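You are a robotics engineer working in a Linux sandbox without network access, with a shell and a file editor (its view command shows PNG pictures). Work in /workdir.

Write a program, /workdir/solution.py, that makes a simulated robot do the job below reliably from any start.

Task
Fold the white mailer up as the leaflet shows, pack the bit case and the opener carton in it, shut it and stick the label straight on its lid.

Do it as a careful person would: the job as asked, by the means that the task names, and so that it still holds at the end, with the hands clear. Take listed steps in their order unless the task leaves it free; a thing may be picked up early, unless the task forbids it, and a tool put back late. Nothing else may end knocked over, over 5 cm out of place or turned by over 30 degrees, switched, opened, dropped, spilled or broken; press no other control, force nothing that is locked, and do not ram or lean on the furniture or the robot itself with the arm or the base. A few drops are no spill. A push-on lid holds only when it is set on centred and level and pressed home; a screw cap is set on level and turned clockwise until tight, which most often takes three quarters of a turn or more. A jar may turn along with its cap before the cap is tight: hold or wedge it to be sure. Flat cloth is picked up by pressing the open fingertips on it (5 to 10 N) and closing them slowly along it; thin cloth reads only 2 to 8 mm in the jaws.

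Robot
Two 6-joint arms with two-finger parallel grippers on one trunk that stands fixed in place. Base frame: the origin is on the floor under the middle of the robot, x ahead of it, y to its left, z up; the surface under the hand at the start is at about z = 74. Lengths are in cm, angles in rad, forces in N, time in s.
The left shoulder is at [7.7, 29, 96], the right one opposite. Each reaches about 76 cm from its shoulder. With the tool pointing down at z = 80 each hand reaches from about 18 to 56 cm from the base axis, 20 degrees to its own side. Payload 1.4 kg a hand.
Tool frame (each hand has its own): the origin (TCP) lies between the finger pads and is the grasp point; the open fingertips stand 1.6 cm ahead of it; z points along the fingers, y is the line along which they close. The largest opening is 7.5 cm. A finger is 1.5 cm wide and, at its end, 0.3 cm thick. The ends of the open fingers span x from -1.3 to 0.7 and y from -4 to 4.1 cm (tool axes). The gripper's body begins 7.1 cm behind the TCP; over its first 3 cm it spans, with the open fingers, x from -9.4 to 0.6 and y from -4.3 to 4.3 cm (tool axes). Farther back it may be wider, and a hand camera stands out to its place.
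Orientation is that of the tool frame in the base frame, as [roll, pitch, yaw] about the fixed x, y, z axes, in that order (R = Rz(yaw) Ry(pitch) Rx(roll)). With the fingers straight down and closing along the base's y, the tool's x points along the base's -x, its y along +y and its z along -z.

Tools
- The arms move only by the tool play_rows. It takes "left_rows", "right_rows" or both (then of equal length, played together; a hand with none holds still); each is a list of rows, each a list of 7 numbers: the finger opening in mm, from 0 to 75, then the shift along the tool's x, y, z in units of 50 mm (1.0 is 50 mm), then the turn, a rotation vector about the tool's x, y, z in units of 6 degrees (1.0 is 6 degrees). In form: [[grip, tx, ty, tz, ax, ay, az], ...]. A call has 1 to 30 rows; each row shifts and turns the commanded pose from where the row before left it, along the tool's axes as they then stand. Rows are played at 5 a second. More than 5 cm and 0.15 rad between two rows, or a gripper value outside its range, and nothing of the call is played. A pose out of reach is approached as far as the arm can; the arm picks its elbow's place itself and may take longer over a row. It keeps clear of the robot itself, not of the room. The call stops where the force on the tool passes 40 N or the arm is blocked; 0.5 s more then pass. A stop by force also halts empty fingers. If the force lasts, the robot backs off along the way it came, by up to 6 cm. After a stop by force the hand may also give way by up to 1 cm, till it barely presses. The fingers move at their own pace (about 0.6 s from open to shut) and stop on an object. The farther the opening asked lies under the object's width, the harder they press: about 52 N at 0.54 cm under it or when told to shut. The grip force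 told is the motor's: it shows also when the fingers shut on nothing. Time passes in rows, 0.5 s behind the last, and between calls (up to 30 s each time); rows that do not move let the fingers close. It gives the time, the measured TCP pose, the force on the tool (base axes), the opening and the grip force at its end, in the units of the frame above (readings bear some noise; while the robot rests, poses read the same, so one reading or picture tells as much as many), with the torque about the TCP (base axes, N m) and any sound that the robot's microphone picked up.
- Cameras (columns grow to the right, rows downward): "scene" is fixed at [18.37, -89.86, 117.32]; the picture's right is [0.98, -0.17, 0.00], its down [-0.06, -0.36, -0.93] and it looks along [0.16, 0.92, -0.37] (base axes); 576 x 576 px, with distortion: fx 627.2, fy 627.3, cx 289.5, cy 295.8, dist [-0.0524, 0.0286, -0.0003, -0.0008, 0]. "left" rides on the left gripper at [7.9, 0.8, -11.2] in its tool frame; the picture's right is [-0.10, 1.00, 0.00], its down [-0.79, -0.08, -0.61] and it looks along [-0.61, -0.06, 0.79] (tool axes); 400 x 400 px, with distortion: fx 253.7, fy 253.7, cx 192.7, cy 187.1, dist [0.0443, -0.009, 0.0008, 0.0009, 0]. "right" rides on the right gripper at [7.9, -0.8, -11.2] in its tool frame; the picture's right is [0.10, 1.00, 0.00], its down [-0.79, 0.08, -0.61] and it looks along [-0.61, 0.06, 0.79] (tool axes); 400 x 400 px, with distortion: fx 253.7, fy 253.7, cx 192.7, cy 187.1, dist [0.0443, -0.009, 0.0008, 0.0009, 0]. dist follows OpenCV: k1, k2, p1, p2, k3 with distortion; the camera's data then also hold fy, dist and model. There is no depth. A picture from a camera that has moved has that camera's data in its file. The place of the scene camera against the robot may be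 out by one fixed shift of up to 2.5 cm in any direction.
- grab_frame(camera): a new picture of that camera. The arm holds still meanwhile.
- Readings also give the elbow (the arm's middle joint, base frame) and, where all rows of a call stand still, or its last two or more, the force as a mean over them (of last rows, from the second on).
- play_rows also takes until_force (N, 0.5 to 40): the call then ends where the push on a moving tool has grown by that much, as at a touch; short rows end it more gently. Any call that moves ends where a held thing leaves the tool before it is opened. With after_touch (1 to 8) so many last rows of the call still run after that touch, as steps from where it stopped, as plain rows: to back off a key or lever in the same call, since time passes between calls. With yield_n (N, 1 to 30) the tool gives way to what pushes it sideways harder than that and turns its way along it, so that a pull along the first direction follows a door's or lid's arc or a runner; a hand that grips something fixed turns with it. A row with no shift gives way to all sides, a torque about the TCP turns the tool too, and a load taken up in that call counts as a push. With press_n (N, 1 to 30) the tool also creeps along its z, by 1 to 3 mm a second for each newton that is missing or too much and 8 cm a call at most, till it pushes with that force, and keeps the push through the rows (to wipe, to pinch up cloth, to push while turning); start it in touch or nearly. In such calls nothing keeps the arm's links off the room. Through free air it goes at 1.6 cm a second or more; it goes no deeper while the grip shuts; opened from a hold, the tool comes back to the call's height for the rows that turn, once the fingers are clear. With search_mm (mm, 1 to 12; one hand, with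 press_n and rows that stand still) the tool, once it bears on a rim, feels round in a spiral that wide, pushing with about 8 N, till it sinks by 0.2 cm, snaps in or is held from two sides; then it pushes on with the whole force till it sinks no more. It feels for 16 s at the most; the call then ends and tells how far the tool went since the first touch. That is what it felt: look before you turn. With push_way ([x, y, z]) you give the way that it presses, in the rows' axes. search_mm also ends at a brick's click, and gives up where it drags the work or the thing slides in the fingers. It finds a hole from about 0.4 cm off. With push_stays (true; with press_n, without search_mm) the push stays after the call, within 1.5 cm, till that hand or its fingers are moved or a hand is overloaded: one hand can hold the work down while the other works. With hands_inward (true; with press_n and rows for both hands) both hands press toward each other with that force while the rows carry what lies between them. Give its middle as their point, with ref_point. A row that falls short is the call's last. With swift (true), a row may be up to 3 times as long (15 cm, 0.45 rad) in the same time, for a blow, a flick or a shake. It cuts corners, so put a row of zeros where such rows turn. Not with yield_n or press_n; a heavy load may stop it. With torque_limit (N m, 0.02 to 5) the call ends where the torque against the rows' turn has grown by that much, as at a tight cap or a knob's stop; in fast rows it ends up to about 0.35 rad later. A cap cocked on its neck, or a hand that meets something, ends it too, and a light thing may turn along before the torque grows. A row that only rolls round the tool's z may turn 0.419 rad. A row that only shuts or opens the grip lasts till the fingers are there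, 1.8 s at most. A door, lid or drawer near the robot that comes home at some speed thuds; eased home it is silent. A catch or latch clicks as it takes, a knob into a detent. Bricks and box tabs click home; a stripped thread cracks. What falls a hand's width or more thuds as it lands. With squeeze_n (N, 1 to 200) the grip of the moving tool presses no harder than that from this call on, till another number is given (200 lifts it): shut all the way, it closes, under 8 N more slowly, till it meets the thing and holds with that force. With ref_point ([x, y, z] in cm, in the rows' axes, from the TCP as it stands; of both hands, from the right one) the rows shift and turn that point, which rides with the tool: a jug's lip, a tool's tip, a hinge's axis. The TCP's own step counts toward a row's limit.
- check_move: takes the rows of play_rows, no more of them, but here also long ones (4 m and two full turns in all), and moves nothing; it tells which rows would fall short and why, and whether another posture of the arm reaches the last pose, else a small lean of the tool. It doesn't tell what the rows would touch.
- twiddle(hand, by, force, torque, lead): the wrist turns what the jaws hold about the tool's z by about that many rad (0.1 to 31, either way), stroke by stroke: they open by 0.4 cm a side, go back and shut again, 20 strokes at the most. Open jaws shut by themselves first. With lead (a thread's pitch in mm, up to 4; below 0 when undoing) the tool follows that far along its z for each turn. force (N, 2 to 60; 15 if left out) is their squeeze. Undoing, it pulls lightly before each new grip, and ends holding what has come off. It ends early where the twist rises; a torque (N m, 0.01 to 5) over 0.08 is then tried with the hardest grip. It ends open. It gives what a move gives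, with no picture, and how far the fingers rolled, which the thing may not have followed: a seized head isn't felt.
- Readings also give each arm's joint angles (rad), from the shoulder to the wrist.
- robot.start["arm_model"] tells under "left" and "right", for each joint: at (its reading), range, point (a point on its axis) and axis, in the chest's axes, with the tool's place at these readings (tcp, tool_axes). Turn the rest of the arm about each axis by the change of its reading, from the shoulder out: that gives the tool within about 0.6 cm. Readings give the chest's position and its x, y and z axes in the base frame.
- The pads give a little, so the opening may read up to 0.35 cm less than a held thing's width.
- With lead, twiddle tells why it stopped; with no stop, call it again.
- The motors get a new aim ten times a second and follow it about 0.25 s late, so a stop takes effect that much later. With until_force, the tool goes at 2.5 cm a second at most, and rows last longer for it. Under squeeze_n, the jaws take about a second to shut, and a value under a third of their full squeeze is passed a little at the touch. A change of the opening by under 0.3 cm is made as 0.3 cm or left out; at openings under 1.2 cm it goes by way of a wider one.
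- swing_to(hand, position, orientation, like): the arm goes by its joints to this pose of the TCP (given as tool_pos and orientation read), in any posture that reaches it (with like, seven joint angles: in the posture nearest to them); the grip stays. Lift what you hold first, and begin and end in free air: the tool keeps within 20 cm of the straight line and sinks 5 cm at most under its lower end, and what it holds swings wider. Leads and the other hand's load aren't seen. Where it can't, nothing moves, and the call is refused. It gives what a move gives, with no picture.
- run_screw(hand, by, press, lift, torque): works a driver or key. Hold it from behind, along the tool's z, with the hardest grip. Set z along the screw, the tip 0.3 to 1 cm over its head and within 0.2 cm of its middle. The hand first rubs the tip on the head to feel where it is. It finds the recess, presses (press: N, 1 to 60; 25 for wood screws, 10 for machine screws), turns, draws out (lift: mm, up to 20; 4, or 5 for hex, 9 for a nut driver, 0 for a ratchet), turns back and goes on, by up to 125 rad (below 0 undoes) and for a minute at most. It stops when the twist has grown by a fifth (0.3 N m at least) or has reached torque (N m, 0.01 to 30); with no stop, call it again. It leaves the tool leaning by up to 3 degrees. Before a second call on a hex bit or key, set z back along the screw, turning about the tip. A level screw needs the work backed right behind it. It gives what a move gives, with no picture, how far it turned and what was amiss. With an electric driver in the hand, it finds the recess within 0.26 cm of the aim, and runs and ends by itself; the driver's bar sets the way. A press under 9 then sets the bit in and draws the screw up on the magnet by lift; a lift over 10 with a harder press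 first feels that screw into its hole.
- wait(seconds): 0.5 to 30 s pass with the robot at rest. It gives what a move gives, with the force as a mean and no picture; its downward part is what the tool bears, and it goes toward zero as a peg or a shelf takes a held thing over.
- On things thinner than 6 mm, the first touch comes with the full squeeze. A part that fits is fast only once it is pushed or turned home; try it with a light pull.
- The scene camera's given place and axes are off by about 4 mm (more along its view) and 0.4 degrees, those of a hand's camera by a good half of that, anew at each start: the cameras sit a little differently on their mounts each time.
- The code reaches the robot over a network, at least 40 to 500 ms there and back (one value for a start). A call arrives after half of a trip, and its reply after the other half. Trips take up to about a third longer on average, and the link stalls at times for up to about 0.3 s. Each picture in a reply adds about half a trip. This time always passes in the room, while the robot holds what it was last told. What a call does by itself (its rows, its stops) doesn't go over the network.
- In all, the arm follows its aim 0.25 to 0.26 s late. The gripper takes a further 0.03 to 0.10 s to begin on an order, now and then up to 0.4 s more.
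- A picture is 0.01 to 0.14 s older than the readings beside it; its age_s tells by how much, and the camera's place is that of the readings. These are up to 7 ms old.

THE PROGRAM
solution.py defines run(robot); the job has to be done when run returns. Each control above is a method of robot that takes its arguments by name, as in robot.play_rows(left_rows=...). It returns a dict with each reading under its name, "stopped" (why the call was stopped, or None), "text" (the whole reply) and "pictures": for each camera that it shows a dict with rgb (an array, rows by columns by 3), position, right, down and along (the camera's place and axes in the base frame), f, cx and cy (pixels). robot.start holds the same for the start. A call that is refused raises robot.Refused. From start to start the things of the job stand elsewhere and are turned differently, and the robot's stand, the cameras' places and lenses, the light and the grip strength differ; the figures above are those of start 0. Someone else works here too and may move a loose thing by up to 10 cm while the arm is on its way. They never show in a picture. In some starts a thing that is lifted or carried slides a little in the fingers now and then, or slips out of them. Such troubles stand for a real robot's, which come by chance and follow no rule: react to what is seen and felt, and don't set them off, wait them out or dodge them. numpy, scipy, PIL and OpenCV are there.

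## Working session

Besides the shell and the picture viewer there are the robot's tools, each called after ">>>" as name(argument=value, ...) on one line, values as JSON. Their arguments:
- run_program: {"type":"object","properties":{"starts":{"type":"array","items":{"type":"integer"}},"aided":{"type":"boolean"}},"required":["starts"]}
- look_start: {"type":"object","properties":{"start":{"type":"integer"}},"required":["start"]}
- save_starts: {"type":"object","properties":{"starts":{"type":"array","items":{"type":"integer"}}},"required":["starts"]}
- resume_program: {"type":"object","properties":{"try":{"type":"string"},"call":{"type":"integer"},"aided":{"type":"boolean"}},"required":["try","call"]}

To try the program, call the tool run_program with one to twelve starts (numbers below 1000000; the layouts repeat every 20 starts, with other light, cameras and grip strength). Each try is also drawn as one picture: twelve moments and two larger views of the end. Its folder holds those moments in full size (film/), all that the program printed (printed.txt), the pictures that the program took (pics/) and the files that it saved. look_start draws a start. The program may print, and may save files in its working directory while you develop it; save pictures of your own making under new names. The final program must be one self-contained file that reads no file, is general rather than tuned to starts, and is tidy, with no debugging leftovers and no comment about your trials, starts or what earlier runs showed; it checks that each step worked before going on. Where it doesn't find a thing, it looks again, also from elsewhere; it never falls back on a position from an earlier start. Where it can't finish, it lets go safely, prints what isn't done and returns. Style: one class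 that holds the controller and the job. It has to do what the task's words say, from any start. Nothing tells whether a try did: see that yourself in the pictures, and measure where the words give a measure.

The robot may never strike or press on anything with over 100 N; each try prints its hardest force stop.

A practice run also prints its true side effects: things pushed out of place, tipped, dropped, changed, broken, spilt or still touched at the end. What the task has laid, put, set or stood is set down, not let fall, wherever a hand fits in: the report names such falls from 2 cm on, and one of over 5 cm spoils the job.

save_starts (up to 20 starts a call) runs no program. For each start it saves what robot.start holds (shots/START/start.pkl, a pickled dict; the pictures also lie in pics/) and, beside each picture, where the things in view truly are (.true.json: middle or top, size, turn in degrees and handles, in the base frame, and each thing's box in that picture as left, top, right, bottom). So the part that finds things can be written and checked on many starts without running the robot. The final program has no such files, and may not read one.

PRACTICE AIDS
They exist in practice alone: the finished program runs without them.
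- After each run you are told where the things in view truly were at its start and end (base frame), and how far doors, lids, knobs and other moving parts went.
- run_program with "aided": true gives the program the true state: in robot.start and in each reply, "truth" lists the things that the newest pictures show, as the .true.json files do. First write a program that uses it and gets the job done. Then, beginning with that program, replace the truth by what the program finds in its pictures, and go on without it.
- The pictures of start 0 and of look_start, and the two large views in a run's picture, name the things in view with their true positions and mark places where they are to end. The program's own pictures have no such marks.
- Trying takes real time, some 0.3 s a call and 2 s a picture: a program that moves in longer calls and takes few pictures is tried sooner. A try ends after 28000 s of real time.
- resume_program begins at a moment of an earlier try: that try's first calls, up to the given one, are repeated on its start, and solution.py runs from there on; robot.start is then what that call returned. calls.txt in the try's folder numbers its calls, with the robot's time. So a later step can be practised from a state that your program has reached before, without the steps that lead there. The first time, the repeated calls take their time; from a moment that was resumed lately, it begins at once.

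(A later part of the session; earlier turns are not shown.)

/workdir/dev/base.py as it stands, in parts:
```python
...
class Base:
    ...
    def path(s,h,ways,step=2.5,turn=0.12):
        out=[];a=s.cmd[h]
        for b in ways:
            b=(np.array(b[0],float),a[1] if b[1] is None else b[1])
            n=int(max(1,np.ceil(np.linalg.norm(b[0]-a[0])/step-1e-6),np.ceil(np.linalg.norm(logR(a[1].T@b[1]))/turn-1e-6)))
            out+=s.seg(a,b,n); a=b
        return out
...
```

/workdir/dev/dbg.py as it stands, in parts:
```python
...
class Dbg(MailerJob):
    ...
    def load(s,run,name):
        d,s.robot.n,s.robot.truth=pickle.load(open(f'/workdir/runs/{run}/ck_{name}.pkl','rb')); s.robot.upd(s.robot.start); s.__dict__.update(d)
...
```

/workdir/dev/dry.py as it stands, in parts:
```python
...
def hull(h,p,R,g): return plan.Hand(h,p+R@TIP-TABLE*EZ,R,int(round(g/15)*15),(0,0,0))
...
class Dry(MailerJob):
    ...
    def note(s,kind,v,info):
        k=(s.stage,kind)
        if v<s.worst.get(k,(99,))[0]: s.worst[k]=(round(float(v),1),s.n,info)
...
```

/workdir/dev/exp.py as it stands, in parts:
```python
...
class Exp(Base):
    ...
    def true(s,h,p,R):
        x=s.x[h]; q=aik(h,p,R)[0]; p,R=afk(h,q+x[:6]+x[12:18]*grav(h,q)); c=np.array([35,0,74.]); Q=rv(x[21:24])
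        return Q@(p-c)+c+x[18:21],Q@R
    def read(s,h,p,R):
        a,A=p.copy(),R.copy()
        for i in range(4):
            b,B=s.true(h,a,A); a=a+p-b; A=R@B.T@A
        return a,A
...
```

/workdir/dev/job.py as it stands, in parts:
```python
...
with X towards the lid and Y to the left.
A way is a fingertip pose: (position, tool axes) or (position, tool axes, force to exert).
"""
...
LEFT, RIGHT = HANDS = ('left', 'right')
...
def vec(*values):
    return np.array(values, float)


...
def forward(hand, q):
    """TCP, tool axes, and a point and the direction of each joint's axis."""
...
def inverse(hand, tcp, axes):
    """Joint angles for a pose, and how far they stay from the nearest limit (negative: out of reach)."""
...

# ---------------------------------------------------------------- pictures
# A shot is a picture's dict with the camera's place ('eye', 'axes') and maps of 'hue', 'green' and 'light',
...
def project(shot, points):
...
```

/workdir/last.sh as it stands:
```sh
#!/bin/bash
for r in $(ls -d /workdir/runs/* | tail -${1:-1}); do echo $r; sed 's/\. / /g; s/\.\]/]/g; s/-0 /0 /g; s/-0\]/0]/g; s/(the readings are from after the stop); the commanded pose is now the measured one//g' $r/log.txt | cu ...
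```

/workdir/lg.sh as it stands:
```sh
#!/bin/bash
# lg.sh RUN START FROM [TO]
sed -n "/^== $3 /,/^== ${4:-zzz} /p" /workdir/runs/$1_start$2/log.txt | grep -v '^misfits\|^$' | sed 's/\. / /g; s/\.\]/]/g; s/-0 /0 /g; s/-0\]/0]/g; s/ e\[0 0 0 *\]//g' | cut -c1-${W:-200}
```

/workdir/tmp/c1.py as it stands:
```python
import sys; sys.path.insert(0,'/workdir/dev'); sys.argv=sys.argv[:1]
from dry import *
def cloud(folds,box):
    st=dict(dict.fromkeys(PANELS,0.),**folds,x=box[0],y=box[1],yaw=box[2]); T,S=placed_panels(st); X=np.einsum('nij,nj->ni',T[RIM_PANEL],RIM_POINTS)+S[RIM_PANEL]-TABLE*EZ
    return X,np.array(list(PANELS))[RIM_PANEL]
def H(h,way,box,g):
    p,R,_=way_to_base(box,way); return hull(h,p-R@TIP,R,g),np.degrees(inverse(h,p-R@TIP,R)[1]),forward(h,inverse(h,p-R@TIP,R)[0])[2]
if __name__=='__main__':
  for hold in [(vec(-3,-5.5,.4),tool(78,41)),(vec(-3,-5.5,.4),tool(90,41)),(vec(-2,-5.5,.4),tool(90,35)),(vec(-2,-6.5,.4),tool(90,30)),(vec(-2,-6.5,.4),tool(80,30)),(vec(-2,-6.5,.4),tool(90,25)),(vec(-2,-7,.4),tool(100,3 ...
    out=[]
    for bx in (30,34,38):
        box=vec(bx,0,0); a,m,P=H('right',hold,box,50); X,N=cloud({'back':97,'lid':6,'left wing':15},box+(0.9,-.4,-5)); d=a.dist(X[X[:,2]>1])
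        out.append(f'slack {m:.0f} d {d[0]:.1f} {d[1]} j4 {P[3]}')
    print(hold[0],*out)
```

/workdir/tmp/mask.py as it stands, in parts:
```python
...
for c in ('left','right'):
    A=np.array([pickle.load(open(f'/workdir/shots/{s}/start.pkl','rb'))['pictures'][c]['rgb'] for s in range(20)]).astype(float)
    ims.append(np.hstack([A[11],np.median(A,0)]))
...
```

View /workdir/tmp/walls.png

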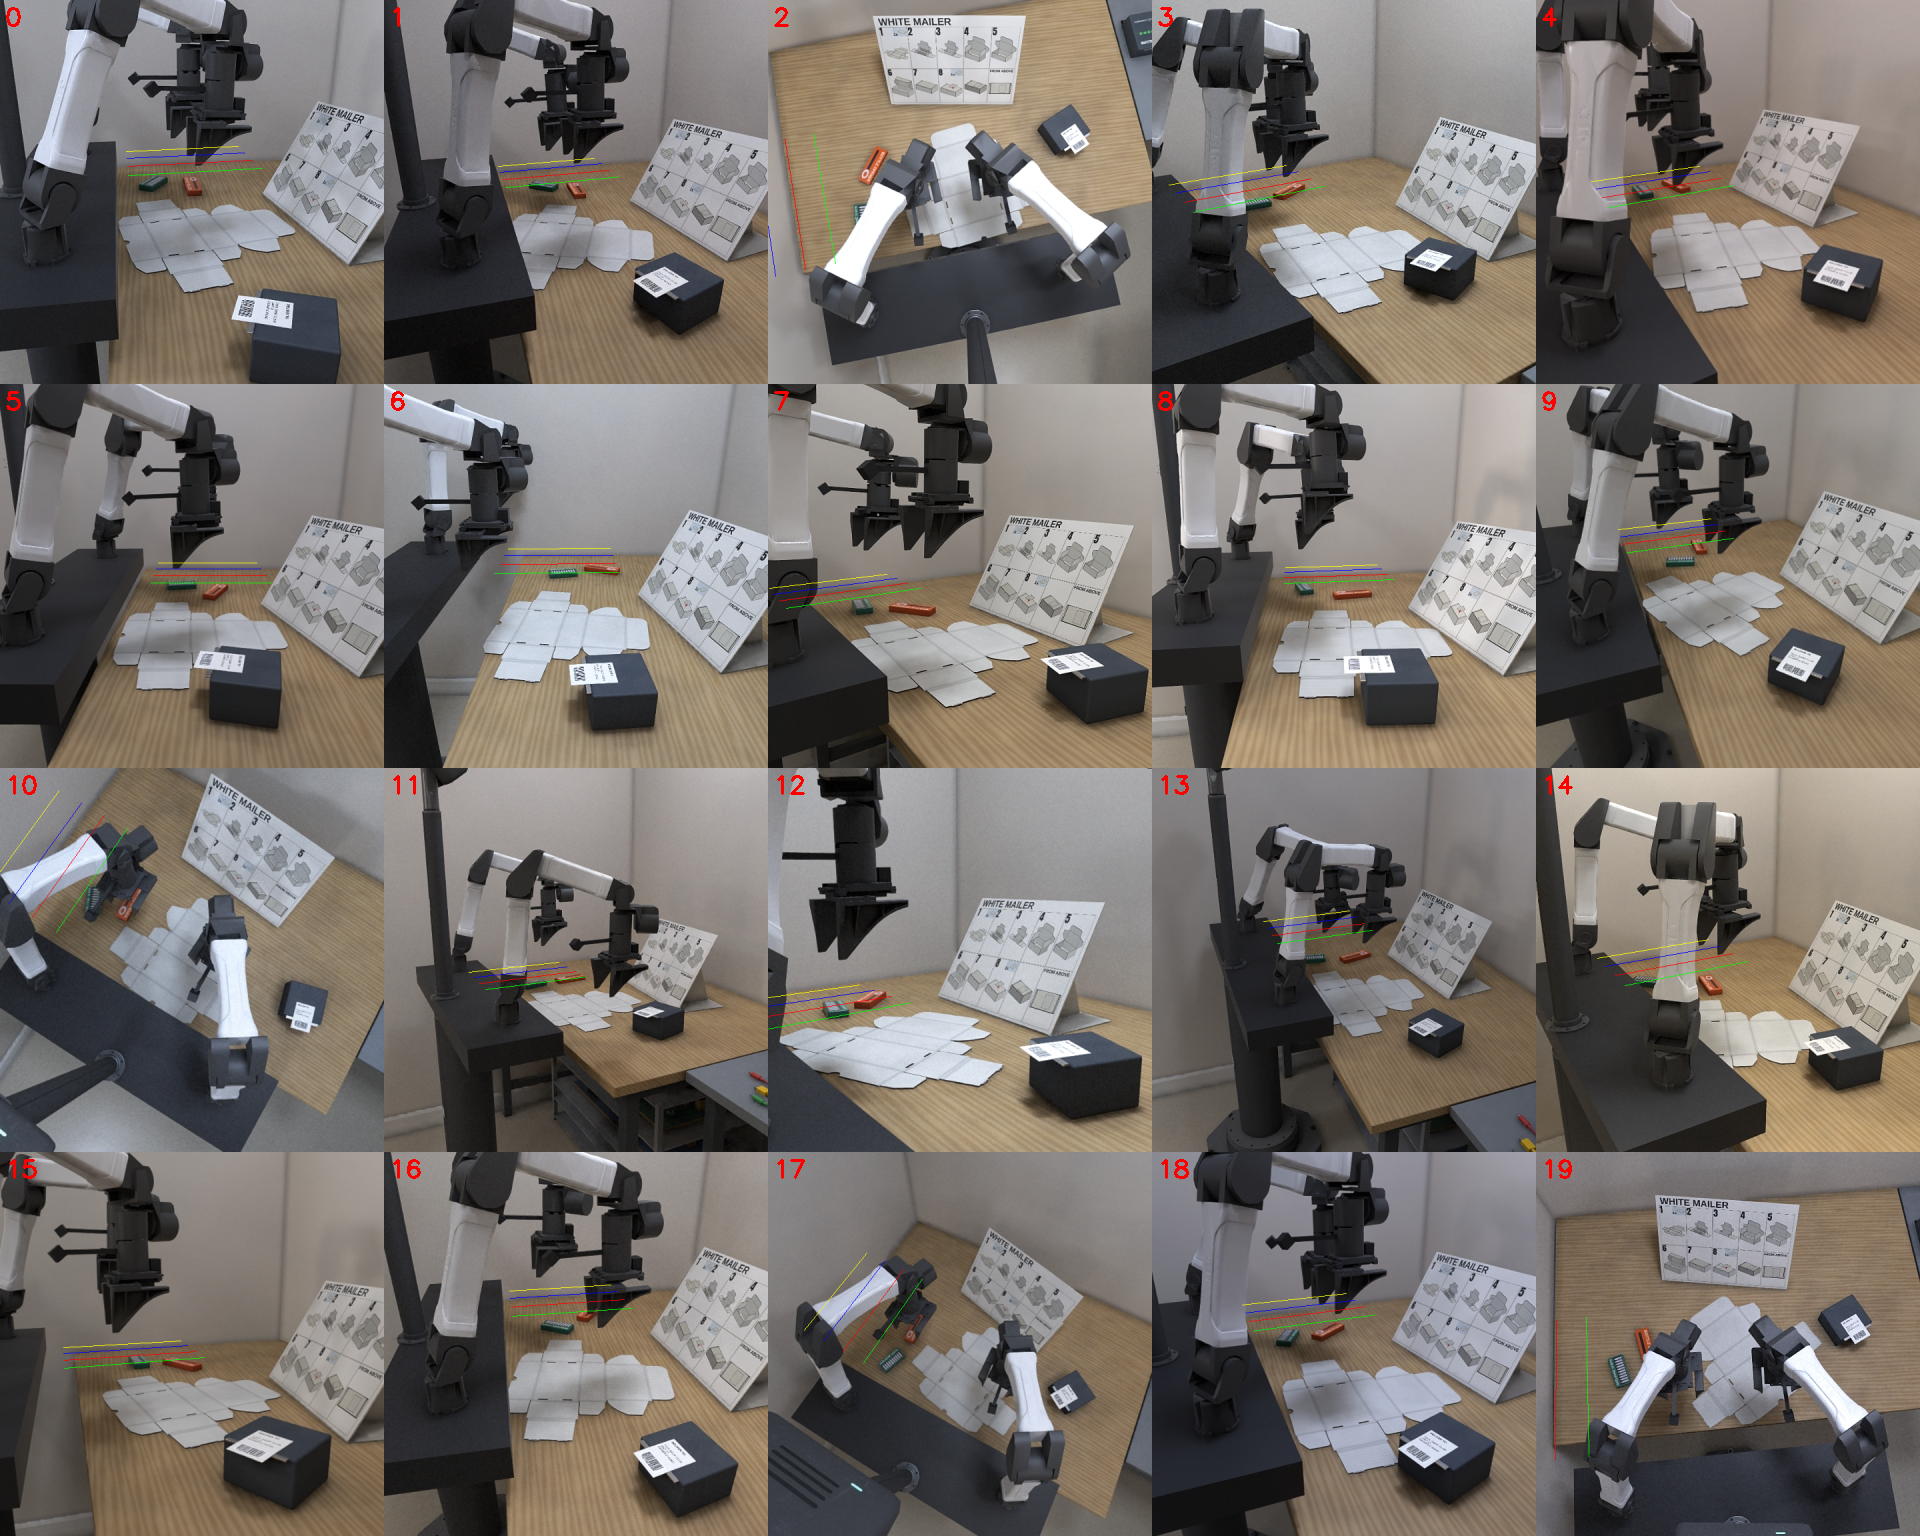

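```bash
cd /workdir && python3 - <<E
import pickle,numpy as np,json,glob
for s in range(20):
    T={}
    for f in glob.glob(f'shots/{s}/pics/*.true.json'):
        d=json.load(open(f)); d=d if isinstance(d,list) else d.get('things',d)
        for t in d: T[t['name']]=t
    if s==0: print([k for k in T])
    def c(k):
        k=[n for n in T if k in n]; 
        return np.round(T[k[0]].get('centre',T[k[0]].get('top')),0)[:2].astype(int).tolist()+[round(T[k[0]].get('yaw',0))] if k else None
    print(s,'leaflet',c('leaflet'),'case',c('bit case'),'carton',c('carton'),'mailer',c('white mailer'))
E
cat dev/dry.py
```

```text
['white mailer', 'bit case', 'white mailer inside', 'opener carton', 'label', 'white mailer left wall top', 'white mailer left inner wall', 'white mailer right outer wall', 'white mailer left outer wall', 'white mailer left back ear', 'white mailer right back ear', 'white mailer right wall top', 'white mailer back wall', 'white mailer right front ear', 'white mailer right inner wall', 'white mailer front wall']
0 leaflet None case [27, 32, 56] carton [38, 28, 87] mailer [29, -3, -81]
1 leaflet None case [33, 34, 139] carton [44, 27, 86] mailer [26, -4, -115]
2 leaflet None case [33, 30, -5] carton [50, 23, 141] mailer [30, -7, -85]
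3 leaflet None case [38, 34, -5] carton [53, 39, 30] mailer [37, -8, -98]
4 leaflet None case [34, 47, 90] carton [46, 48, 102] mailer [35, 1, -105]
5 leaflet None case [30, 33, 9] carton [42, 26, 65] mailer [28, -5, -89]
6 leaflet None case [47, 39, 10] carton [61, 44, -23] mailer [41, 2, -99]
7 leaflet None case [37, 23, -102] carton [48, 13, 125] mailer [35, -14, -94]
8 leaflet None case [28, 26, 101] carton [44, 16, -174] mailer [32, -19, -97]
9 leaflet None case [36, 20, 162] carton [47, 32, 83] mailer [33, -11, -72]
10 leaflet None case [35, 36, 27] carton [41, 25, -177] mailer [28, 0, -93]
11 leaflet None case [37, 35, -164] carton [54, 36, -175] mailer [38, 3, -87]
12 leaflet None case [44, 38, -105] carton [55, 42, 43] mailer [39, 7, -66]
13 leaflet None case [29, 18, -10] carton [46, 14, 13] mailer [29, -16, -91]
14 leaflet None case [28, 39, 137] carton [44, 28, 78] mailer [28, -1, -116]
15 leaflet None case [43, 35, -88] carton [55, 29, 121] mailer [43, -1, -81]
16 leaflet None case [33, 23, 145] carton [46, 33, 54] mailer [29, -8, -104]
17 leaflet None case [27, 29, -17] carton [44, 28, -177] mailer [31, -1, -100]
18 leaflet None case [30, 27, -120] carton [44, 27, -145] mailer [32, -14, -94]
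19 leaflet None case [46, 32, 14] carton [52, 23, -169] mailer [41, -12, -59]
"""dry run: reach and clearance of every row over the 20 layouts"""
import sys; sys.path.insert(0,'/workdir/dev')
import numpy as np, pickle, job, collections
from job import *
import plan
from lay import truth
np.set_printoptions(suppress=True,precision=1,linewidth=200)
EASEL=[((57.5,17),(61.4,-24)),((57.9,15),(62.5,-27)),((69.6,12),(61.4,-28.6)),((72.5,16),(70.4,-28)),((62.9,40),(65,-2.5)),((56.8,17),(69,-23.6)),((68.6,21),(78.6,-19)),((67.5,13),(68,-29)),((59,3),(64.6,-39)),((66,1.4),(69.6,-41)),((62.5,19),(60,-24)),((67,29),(76,-12)),((75,41),(72.5,-1)),((60,13),(63.6,-30)),((59.3,14),(60,-28.6)),((74.6,11),(70,-31)),((61,16),(65.7,-27.5)),((64,21),(60,-22)),((60,16),(64.3,-26)),((75,16),(68,-27))]
def hull(h,p,R,g): return plan.Hand(h,p+R@TIP-TABLE*EZ,R,int(round(g/15)*15),(0,0,0))
def boxdist(P,frame,half,top):
    Q=(P-[frame[0],frame[1],0])@rot_z(frame[2]); return np.maximum(np.maximum(np.abs(Q[:,0])-half[0],np.abs(Q[:,1])-half[1]),Q[:,2]-top).min()
class Dry(MailerJob):
    def __init__(s,n,every=2):
        st=pickle.load(open(f'/workdir/shots/{n}/start.pkl','rb')); s.T=T=truth(n); s.n=n; s.every=every
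        class Rb: start=st
        super().__init__(Rb); m=T['white mailer']; s.true0=vec(*m['centre'][:2],wrap(m['yaw']+90,180))
        s.real={k:vec(*T[k]['centre'][:2],T[k]['yaw']) for k in ITEMS}; l=T['label']; s.lab=vec(*l['centre'][:2],l['yaw']+90)
        s.feeder=vec(*to_base(s.lab,(4.3,0,0))[:2],s.lab[2]); s.worst={}; s.stage=''; s.rows=collections.Counter(); s.calls=0; s.poses=[]; s.busy=None; s.hulls={}; s.time=0
    def read_pose(s,h): return s.commanded[h] if h in s.commanded else super().read_pose(h)
    def note(s,kind,v,info):
        k=(s.stage,kind)
        if v<s.worst.get(k,(99,))[0]: s.worst[k]=(round(float(v),1),s.n,info)
    def play(s,path,**o):
        s.held=frozenset(h for h in s.held if s.grips[h]==0 or s.stage in('back','front')); s.calls+=1; s.time+=0.8
        import inspect; ln,fn=[(f.lineno,f.function) for f in inspect.stack(0)[1:9] if f.function not in('move','go','both','fly','press','set_grip','pinch','withdraw','carry')][0]
        for i,poses in enumerate(path):
            n=len(list(s.rows_to(poses).values())[0]); s.rows[s.stage]+=n; s.time+=0.2*n
            for h,(p,R) in poses.items():
                q,m=inverse(h,p,R); j=np.argmin(np.minimum(q-JOINT_RANGE[:,0],JOINT_RANGE[:,1]-q)); s.note('reach',np.degrees(m),f'{h[0]}{ln}:{i}/{len(path)}j{j+1}')
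                if i==len(path)-1: s.poses.append((s.stage,h,p,R))
            if i%s.every and i!=len(path)-1: continue
            for h in HANDS:
                if h in poses or h not in s.hulls: s.hulls[h]=hull(h,*s.commanded[h],s.grips[h])
            for h in poses:
                a=s.hulls[h]; P=np.vstack(a.P); tag=f'{h[0]}{ln}:{i}/{len(path)}'; W=np.vstack(a.P[:13])
                s.note('plate',np.maximum(W[:,0]-16,W[:,2]-12.5).min()+0.8,tag); s.note('table',np.vstack(a.P[6:])[:,2].min(),tag)
                if s.stage!='peel' or h==LEFT: s.note('feeder',boxdist(P,s.feeder,(6.7,6),7.5),tag)
                else: s.note('feeder',boxdist(np.vstack(a.P[6:]),s.feeder,(6,6),7.5),tag)
                A,B=np.array(EASEL[s.n],float); t=(B-A)/np.linalg.norm(B-A); u=(P[:,:2]-A)@t; d=(P[:,:2]-A)@[t[1],-t[0]]+0.3*P[:,2]
                s.note('easel',np.maximum(np.maximum(d,np.maximum(-u,u-np.linalg.norm(B-A))),P[:,2]-30).min(),tag)
                if s.swung and s.boxcheck and s.stage not in('prepare','clear','square'):
                    T,S=placed_panels(dict(s.folds,x=s.box[0],y=s.box[1],yaw=s.box[2])); X=np.einsum('nij,nj->ni',T[RIM_PANEL],RIM_POINTS)+S[RIM_PANEL]-TABLE*EZ
                    dd=a.dist(X[X[:,2]>0.4] if (X[:,2]>0.4).any() else X[:1]-99); s.note(f'box{h[0]}{ln}',dd[0],tag+dd[1])
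                if s.carried and h==LEFT and s.stage!='clear':
                    nm,ax=s.carried; p,R=s.commanded[h]; C=(SIZES[nm]*list(itertools.product(np.linspace(-.5,.5,7),(-.5,.5),(0,1)))-0.7*EZ)@ax@R.T+p+R@TIP-TABLE*EZ; Q=to_frame(s.box,C+TABLE*EZ)
                    d=np.maximum(np.abs(np.maximum(np.abs(Q[:,0])-5.4,np.abs(Q[:,1])-9)),Q[:,2]-6.5).min(); s.note('load',d,tag)
                for k,f in s.real.items():
                    if k!=s.busy and not(fn=='pick' and k==s.last): s.note('item',boxdist(P,f,SIZES[k]/2,1.9),tag)
            P=np.vstack(s.hulls[RIGHT].P); Q=np.vstack(s.hulls[LEFT].P)
            if P[:,1].max()>Q[:,1].min()-3: s.note('hands',s.hulls[LEFT].dist(P[P[:,1]>Q[:,1].min()-3])[0],f'{ln}:{i}/{len(path)}')
        s.swung=False
    swung=False; boxcheck=len(sys.argv)>3
    def swing(s,*a,**k): s.swung=True; return super().swing(*a,**k)
    def holds(s,h,*a,**k): return h in s.held and s.grips[h]==0
    held=frozenset()
    def set_grip(s,g,*hands,**k):
        s.held=s.held|set(hands) if g==0 else s.held-set(hands); super().set_grip(g,*hands,**k)
    def raise_lid(s): s.held=s.held|{LEFT}; super().raise_lid()
    def raise_front_wall(s): s.held=s.held|{RIGHT}; super().raise_front_wall()
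    def expect(s,*a): pass
    def opening(s,h): return 4.8
    def wait(s,t): s.time+=t
    def look(s,*a,**k): pass
    def look_flat(s): s.withdraw(*HANDS)
    def develop(s,*a): pass
    def find_blank(s,*a): s.box=s.true0.copy()
    def survey(s,stations):
        frame = vec(np.clip(s.box[0], 32, 36), np.clip(s.box[1], -8, 8), 0)
        for st in stations: s.both(lambda hand: s.swing(hand, sided(hand, *st), frame),grip=75, step=4, free=True, frame=frame)
    def shoot(s,c): return s
    def shoot_past_fingers(s,c): return s
    def item_frame(s,name,near,level=0): s.last=name; return near.copy()
    def pick(s,name,*a):
        s.busy=None; return super().pick(name,*a)
    def pinch(s,h,what,*a,**k):
        if what[4:] in ITEMS: s.busy=what[4:]
        super().pinch(h,what,*a,**k)
    def set_down(s,frame,level):
        name=s.carried[0]; super().set_down(frame,level); s.busy=None; s.packed=frame
        if level: s.real.pop(name)
        else: s.real[name]=frame.copy()
def _spot(s,name,*a): s.last=name; return (s.lab if name=='label' else s.real[name] if name in s.real else s.packed).copy(),0
job.spot=_spot; job.seen_from=lambda s,*a: s; job.sample=lambda *a: np.zeros(3); job.project=lambda *a: 0; job.top_view=lambda *a: np.zeros((9,9),np.float32); Dry.__getitem__=lambda s,k: 0
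LIMIT=dict(reach=10,plate=1.5,table=1,feeder=2,easel=2,item=1,hands=1.5)
def run(starts,upto=None,cls=Dry,every=2,quiet=False):
    W=collections.defaultdict(list)
    for n in starts:
        d=cls(n,every)
        for name,(_,f,_) in zip('prepare clear square back front left right tuck case carton wings shut peel label'.split(),d.steps()):
            d.stage=name; f()
            if name==upto: break
        for k,v in d.worst.items(): W[k].append(v)
    if not quiet:
        print('time',round(d.time),'calls',d.calls,dict(d.rows))
        for k,v in W.items():
            bad=sorted(x for x in v if x[0]<LIMIT.get(k[1],1.5))
            if bad: print(k,len(bad),*[f'{a}@{b}[{c}]' for a,b,c in bad[:5]])
    return d,W
if __name__=='__main__':
    run(eval(sys.argv[1]),sys.argv[2] if len(sys.argv)>2 else None)
```

View /workdir/tmp/f56.png

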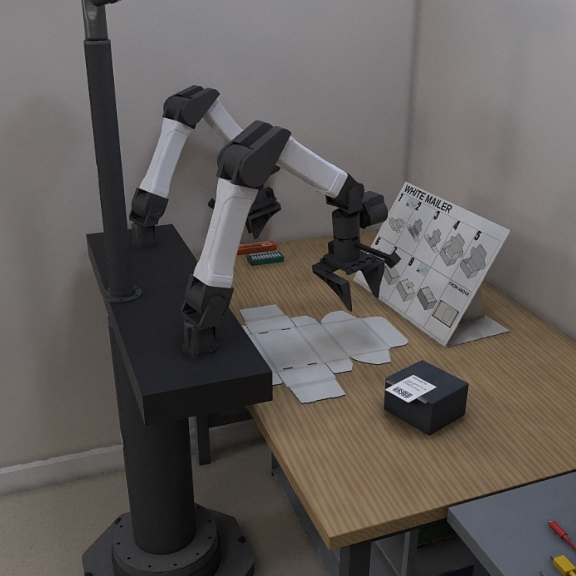

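```bash
cd /workdir && python3 - <<E
import sys; sys.path.insert(0,'dev')
import pickle,numpy as np,cv2
from job import *
ims=[]
for s in range(20):
    d=pickle.load(open(f'shots/{s}/start.pkl','rb')); p=d['pictures']['scene']
    shot={'fy':p['f'],'dist':np.zeros(5),**p,'eye':vec(*p['position']),'axes':np.c_[p['right'],p['down'],p['along']]}
    xs=np.arange(90,10,-0.3); ys=np.arange(85,25,-0.3)
    P=np.stack(np.broadcast_arrays(xs[:,None],ys[None],74.),-1).reshape(-1,3)
    px=project(shot,P).reshape(len(xs),len(ys),2).astype(np.float32)
    im=cv2.remap(p['rgb'][...,::-1].copy(),px[...,0],px[...,1],cv2.INTER_LINEAR)
    for y in (40,50,60,70): c=int((85-y)/0.3); im[::4,c]=(0,0,255) if y==50 else (255,255,0)
    for x in (30,50): im[int((90-x)/0.3),::4]=(255,255,0)
    cv2.putText(im,str(s),(5,20),0,0.6,(0,0,255),2); ims.append(im)
cv2.imwrite('tmp/walls.png',np.vstack([np.hstack(ims[i:i+7]+[ims[0]*0]*(7-len(ims[i:i+7]))) for i in range(0,20,7)]))
E
```

```text
(no output)
```

View /workdir/tmp/walls.png

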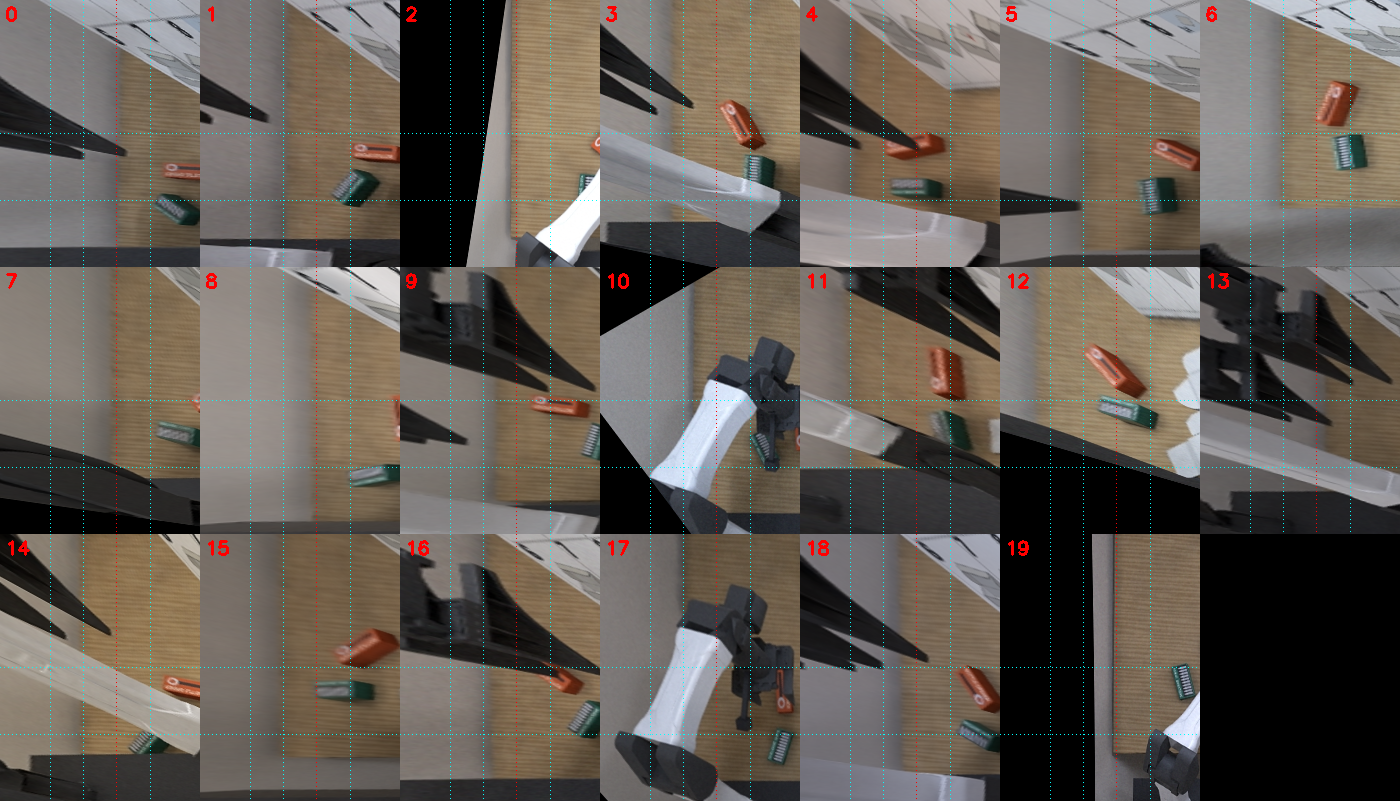

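```bash
cd /workdir/dev && python3 - <<E
s=open('dry.py').read()
s=s.replace("def hull(h,p,R,g)","EDGE=[49.5,59,51.5,63,69,60,60,51.5,51,56,57,70,75,46,60,61,58,60,54,51]\ndef hull(h,p,R,g)")
s=s.replace("                if s.stage!='peel' or h==LEFT:","                if h==LEFT:\n                    pts=forward(h,inverse(h,*s.commanded[h])[0])[2]; ymax=max(pts[2:5,1].max()+4,P[:,1].max()); s.note('wall',EDGE[s.n]+3-ymax,tag); s.note(f'ymax{ln}',50-ymax,tag)\n                if s.stage!='peel' or h==LEFT:")
s=s.replace("LIMIT=dict(","LIMIT=dict(wall=4,")
open('dry.py','w').write(s)
from job import *
print(forward(LEFT,vec(-0.429, 0.604, 1.958, 0.319, 1.417, -0.363))[2])
E
cd ../tmp && time python3 ../dev/dry.py "range(20)" | grep "wall\|ymax"
```

```text
[[  6.          30.          96.        ]
 [  7.81876433  30.83192326  96.        ]
 [ 21.45367428  37.06868439 117.72905984]
 [ 38.22118307  44.73833145 100.51635631]
 [ 39.95504201  45.53141803  93.36619919]
 [ 39.95504201  45.53141803  93.36619919]]
('prepare', 'ymax72') 2 -8.2@12[l72:0/13] -6.1@6[l72:0/14]
('clear', 'wall') 2 -0.8@13[l1174:3/4] 2.9@0[l1174:3/4]
('clear', 'ymax1114') 2 -1.7@4[l1114:11/12] 0.2@6[l1114:7/8]
('clear', 'ymax1191') 8 0.2@2[l1191:11/12] 0.2@7[l1191:14/15] 0.2@8[l1191:11/12] 0.2@9[l1191:15/16] 0.2@13[l1191:13/14]
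('clear', 'ymax1171') 8 0.2@2[l1171:2/4] 0.2@7[l1171:2/4] 0.2@8[l1171:2/4] 0.2@9[l1171:2/4] 0.2@13[l1171:2/4]
('clear', 'ymax1172') 8 0.2@2[l1172:0/1] 0.2@7[l1172:0/1] 0.2@8[l1172:0/1] 0.2@9[l1172:0/1] 0.2@13[l1172:0/1]
('clear', 'ymax1174') 8 0.2@2[l1174:3/4] 0.2@7[l1174:3/4] 0.2@8[l1174:3/4] 0.2@9[l1174:3/4] 0.2@13[l1174:3/4]
('square', 'wall') 1 2.6@13[l67:0/12]
('square', 'ymax67') 1 -0.4@4[l67:0/9]
('left', 'wall') 1 0.5@13[l1428:14/16]
('case', 'wall') 1 2.7@0[l1154:1/2]
('case', 'ymax1114') 1 -1.2@4[l1114:10/11]
('case', 'ymax1148') 2 -5.4@4[l1148:12/21] 0.2@0[l1148:12/13]
('case', 'ymax1150') 2 -4.5@4[l1150:8/9] 0.2@0[l1150:4/9]
('case', 'ymax1152') 2 -4.5@4[l1152:0/1] 0.2@0[l1152:0/1]
('case', 'ymax1154') 2 -4.5@4[l1154:1/2] 0.2@0[l1154:1/2]
('case', 'ymax1548') 2 -3.9@4[l1548:0/40] 1.3@0[l1548:0/27]
('carton', 'wall') 1 -0.8@13[l1154:1/2]
('carton', 'ymax1114') 2 -1.7@4[l1114:7/8] 0.2@6[l1114:11/12]
('carton', 'ymax1148') 10 -6.1@4[l1148:24/25] -1.9@6[l1148:4/5] -1.3@12[l1148:8/9] 0.2@2[l1148:12/13] 0.2@7[l1148:12/13]
('carton', 'ymax1150') 10 -6.1@4[l1150:0/9] -1.9@6[l1150:0/9] -1.3@12[l1150:6/9] 0.2@2[l1150:4/9] 0.2@7[l1150:4/9]
('carton', 'ymax1152') 10 -5.3@4[l1152:0/1] -1.9@6[l1152:0/1] 0.0@12[l1152:0/1] 0.2@2[l1152:0/1] 0.2@7[l1152:0/1]
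('carton', 'ymax1154') 10 -5.3@4[l1154:0/2] -1.9@6[l1154:0/2] 0.0@12[l1154:0/2] 0.2@2[l1154:1/2] 0.2@7[l1154:1/2]
('carton', 'ymax1548') 10 -4.5@4[l1548:0/40] -1.7@6[l1548:0/26] 1.0@12[l1548:0/32] 1.3@2[l1548:0/27] 1.3@7[l1548:0/27]
real	2m4.908s
user	2m3.443s
sys	0m0.246s
```

```bash
cd /workdir && W=150 ./last.sh 1; cat tmp/c3.py; W=170 ./lg.sh 111 9 left | sed -n '20,62p'
```

```text
/workdir/runs/116_start9
233 [344] run:6 L[-0.7 8.8 2.7] e[0.3 -0.2 0.3] F[0 0 -2] o0.99 | front 90 back 82 Lfe 90 Lbe 90 Louter 90 Ltop 61 Linner 117 Rfe -28 box[0   0.2  0.1
234 [346] run:7 L[3 8.8 2.4] e[-0.3 -0.2 0 ] F[-2 0 2] o1.31 | Ltop 59
235 [348] run:9 L[3.4 8.7 1.7] e[0.1 -0.3 0.3] F[-1 0 3] o1.31 | Linner 115
236 [349] run:10 L[3.4 8.9 1.6] e[0.1 -0.1 0.2] F[-4 2 4] o0.94 | Ltop 62 Linner 117
   finger 1.9
237 [350] run:12 L[3.4 8.9 1.5] e[0.1 -0.1 0.4] F[-2 -1 12] o0.94 | Ltop 70 Linner 110
   finger 1.6
238 [351] run:12 L[3.5 8.9 1.4] e[0.2 -0.1 0.6] F[-9 3 20] o0.94 | Ltop 75 Linner 105
   finger 2.1
239 [352] run:12 L[3.5 8.9 1.3] e[0.2 -0.1 0.7] F[-11 4 24] o0.94 | Ltop 80 Linner 101
   finger 2.2
240 [353] run:12 L[3.5 9 1.2] e[0.2 0 0.8] F[-15 4 30] o0.94 | Ltop 82 Linner 98 heard: click, click
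   finger 2.3
241 [354] run:14 L[3.6 8.9 1.5] e[0.3 -0.1 0.1] F[-1 0 0] o0.94 | Ltop 84 Linner 96
242 [356] run:15 L[3.5 8.9 1.5] e[0.2 -0.1 0.1] F[1 -1 -2] o1.33 
import sys; sys.path.insert(0,'/workdir/tmp')
from c1 import *
def sl(h,way,x,y=0,yaw=0):
    p,R,_=way_to_base(vec(x,y,yaw),way); q,m=inverse(h,p-R@TIP,R); j=np.argmin(np.minimum(q-JOINT_RANGE[:,0],JOINT_RANGE[:,1]-q)); return np.degrees(m),j+1
def worst(h,way,xs=(27.2,29.4)): return min(sl(h,way,x,y,w) for x in xs for y in (-2,2) for w in (-4,4))
if __name__=='__main__':
  for ax in ((22,0,-68),(10,0,-68),(0,0,-68),(10,0,-62),(-10,0,-68)):
    u=lambda x,y,z: by_finger((vec(x,y,z),tool(*ax)),1,75)
    print(ax,[f'{a:.0f}j{b}' for a,b in (worst('left',u(*p)) for p in ((15.5,17,7),(17,17,5),(15.5,16,1.5),(17,16,1.5),(17,15,.3),(17,10.3,.3)))])
  print([f'{a:.0f}j{b}' for a,b in (worst('left',lid_lift(a)) for a in (4,12,21,30,39,48,57,66,75,85,96))])
  print([f'{a:.0f}j{b}' for a,b in (worst('left',lid_lift(a,by_wing=True)) for a in (6,12,21,30,39,48))])
  print([f'{a:.0f}j{b}' for a,b in (worst('left',w) for w in (lid_lift(96,0),lid_pinch(98,98)))],worst('right',(vec(-3.5,-7,.4),tool(90,44))),worst('right',(vec(-3.5,-7,6),tool(90,44))))
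  print(np.degrees(Rotation.from_matrix(lid_lift(4)[1].T@tool(22,0,-68)).as_rotvec()))
219 [326] raise_flap:1433 L[-1.2 20.9 1.2] e[0.3 0.8 -0.6] F[4 7 -3] o0.0 | Louter 4
222 LOOK raise_flap:1435 [40.7 2.6 9.2] Rfe-29 w0.01 234/260 ERR [0 -0.1 0.4] Lfe+5 Lbe+4
223 [330] raise_flap:1438 L[-1.4 13.7 8.5] e[0.1 0.4 -0.2] F[-1 4 1] o0.0 | Lfe 84 Louter 40 Ltop 30 Linner 30 box[0   0.1 -0.4]
224 [331] roll_flap:1443 L[-0.4 15.3 8.2] e[0 -0.1 0.1] F[-1 -1 3] o6.46 | Lfe 87 Louter 61 Ltop 20 Linner 20
225 [334] roll_flap:1444 L[-0.3 7.4 6.2] e[0.1 0.1 0.3] F[-2 3 4] o6.46 | Lfe 90 Lbe 90 Louter 90 Ltop 59 Linner 31
226 [335] roll_flap:1449 L[-0.7 6.6 5.5] e[0.3 -0.3 0.4] F[-1 1 3] o5.98 | Ltop 63 Linner 38
227 [336] roll_flap:1449 L[-0.6 6.7 4.5] e[0.4 -0.5 0.5] F[-1 3 3] o5.08 | Ltop 65 Linner 55
228 [337] roll_flap:1449 L[-0.6 6.9 3.7] e[0.4 -0.6 0.4] F[-2 2 2] o4.49 | Ltop 67 Linner 66
229 [338] roll_flap:1449 L[-0.6 7.4 2.9] e[0.4 -0.5 0.3] F[-2 4 3] o3.8 | back 82 Linner 80
230 [339] roll_flap:1449 L[-0.7 7.9 2.7] e[0.3 -0.4 0.2] F[1 -2 1] o2.85 | Linner 92
231 [340] roll_flap:1450 L[-0.7 8.6 2.6] e[0.3 0 0.2] F[-2 9 2] o0.97 | Ltop 66 Linner 114
232 [342] roll_flap:1451 L[-0.8 8.8 2.7] e[0.2 -0.2 0.3] F[-1 1 0] o0.85 | Ltop 60 Linner 119
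233 [343] roll_flap:1454 L[-0.8 8.8 2.7] e[0.2 -0.2 0.3] F[3 -2 0] o0.87 
234 [344] roll_flap:1455 L[-0.7 8.9 1.6] e[0.3 -0.1 0.2] F[-2 2 19] o0.9 
235 [346] roll_flap:1456 L[-0.6 8.9 1.7] e[0.4 -0.1 0.2] F[1 -1 0] o0.87 
236 [347] roll_flap:1457 L[-0.6 8.8 1.8] e[0.4 -0.2 0.2] F[2 -3 -2] o1.2 | Linner 116
237 [348] roll_flap:1460 L[-0.9 8.8 2.5] e[0.1 -0.2 -0.1] F[0 -1 -3] o1.2 
238 [349] roll_flap:1454 L[-0.9 8.9 2.5] e[0.1 -0.1 -0.1] F[0 0 -1] o0.85 | Linner 119
239 [350] roll_flap:1455 L[-1.2 9.1 1.9] e[-0.2 0.1 -0.1] F[-6 1 26] o0.85 
240 [352] roll_flap:1456 L[-0.9 9 2.3] e[0.1 0 0.4] F[-9 4 15] o0.85 
241 [353] roll_flap:1457 L[-0.9 8.8 2.1] e[0.1 -0.2 0.2] F[0 1 1] o1.24 | Linner 116
242 [355] roll_flap:1460 L[-0.9 8.9 2.6] e[0.1 -0.1 0 ] F[2 -3 -4] o0.94 | Linner 119
243 [356] roll_flap:1454 L[-0.9 8.9 2.6] e[0.1 -0.1 0 ] F[2 -3 0] o0.85 
244 [358] roll_flap:1455 L[-1.3 9.2 1.8] e[-0.3 0.2 -0.4] F[-5 3 29] o0.85 
245 [360] roll_flap:1456 L[-0.8 9 2.4] e[0.2 0 0.6] F[-8 4 14] o0.85 
246 [360] roll_flap:1457 L[-0.9 8.8 2.1] e[0.1 -0.2 0.4] F[-1 1 2] o1.15 | Linner 116
247 [361] roll_flap:1460 L[-0.9 8.8 2.6] e[0.1 -0.2 0 ] F[1 -1 -4] o1.15 
248 [362] roll_flap:1461 L[-0.9 8.8 2.7] e[0.1 -0.2 0.1] F[0 -3 -1] o3.47 | Ltop 56 Linner 106
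249 [364] roll_flap:1462 L[-1.1 8.9 10.6] e[-0.1 -0.1 0.1] F[0 -1 -2] o3.47 | Lfe 86 Lbe 83 Louter 52 Ltop 37 Linner 71
250 [367] fold_side:1479 L[-0.9 21.1 14.9] e[0.1 0.1 -0.1] F[0 -1 -1] o7.47 
253 LOOK fold_side:1480 [40.8 3 9.4] Louter71 w0.04 246/268 ERR [0.2 0.3 0.2] Lbe+6 Louter+19 Ltop+44 Linner+27
!!!! FAIL fold the left side the left side wall does not lock ['fold_side:1481']
255 [368] back_out:981 L[-1 20.7 14.9] F[-1 0 -2] o7.47 | box[-0.2 -0.2 -0.2]
256 [370] back_out:986 L[-1.9 23.6 21.1] e[0.1 0.1 -0.2] F[0 -1 -2] o7.47 
257 [371] back_out:981 R[-5.6 -4.2 3.5] e[0.1 0.2 0.3] F[0 0 1] o0.23 
258 [372] back_out:983 R[-5.6 -4.1 3.4] e[0 0.3 0.2] F[-2 -1 1] o2.74 
259 [374] back_out:986 R[-5.7 -8.3 14.9] e[0 0 -0.1] F[1 1 -1] o2.74 
260 [375] review:1776 L[-1.1 20.8 15.4] e[-0.1 -0.2 0.4] F[0 1 1] o7.47 R[-0.9 -20.8 15.3] e[0.1 0.2 0.3] F[-5 0 -1] o7.5 
263 LOOK review:1777 [40.8 2.7 9.6] Louter61 Ltop69 w0.03 321/387 ERR [0.2 -0.2 -0.3] Lbe+6 Louter+11 Ltop+32 Linner+27
264 [378] take_front_wall:1385 R[-5.6 -4.8 8.7] e[0 -0.3 0 ] F[2 1 1] o7.5 | box[-0.2  0.2  0.3]
265 [379] take_front_wall:1386 R[-5.6 -4.8 8.5] e[-0.1 -0.3 -0.2] F[0 -1 0] o3.5 
266 [381] take_front_wall:1387 R[-5.4 -4.5 3.4] e[0 0 0.1] F[0 0 2] o3.5 
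267 [382] take_front_wall:1388 R[-5.5 -4.5 3.3] F[-3 -2 4] o0.23 
```

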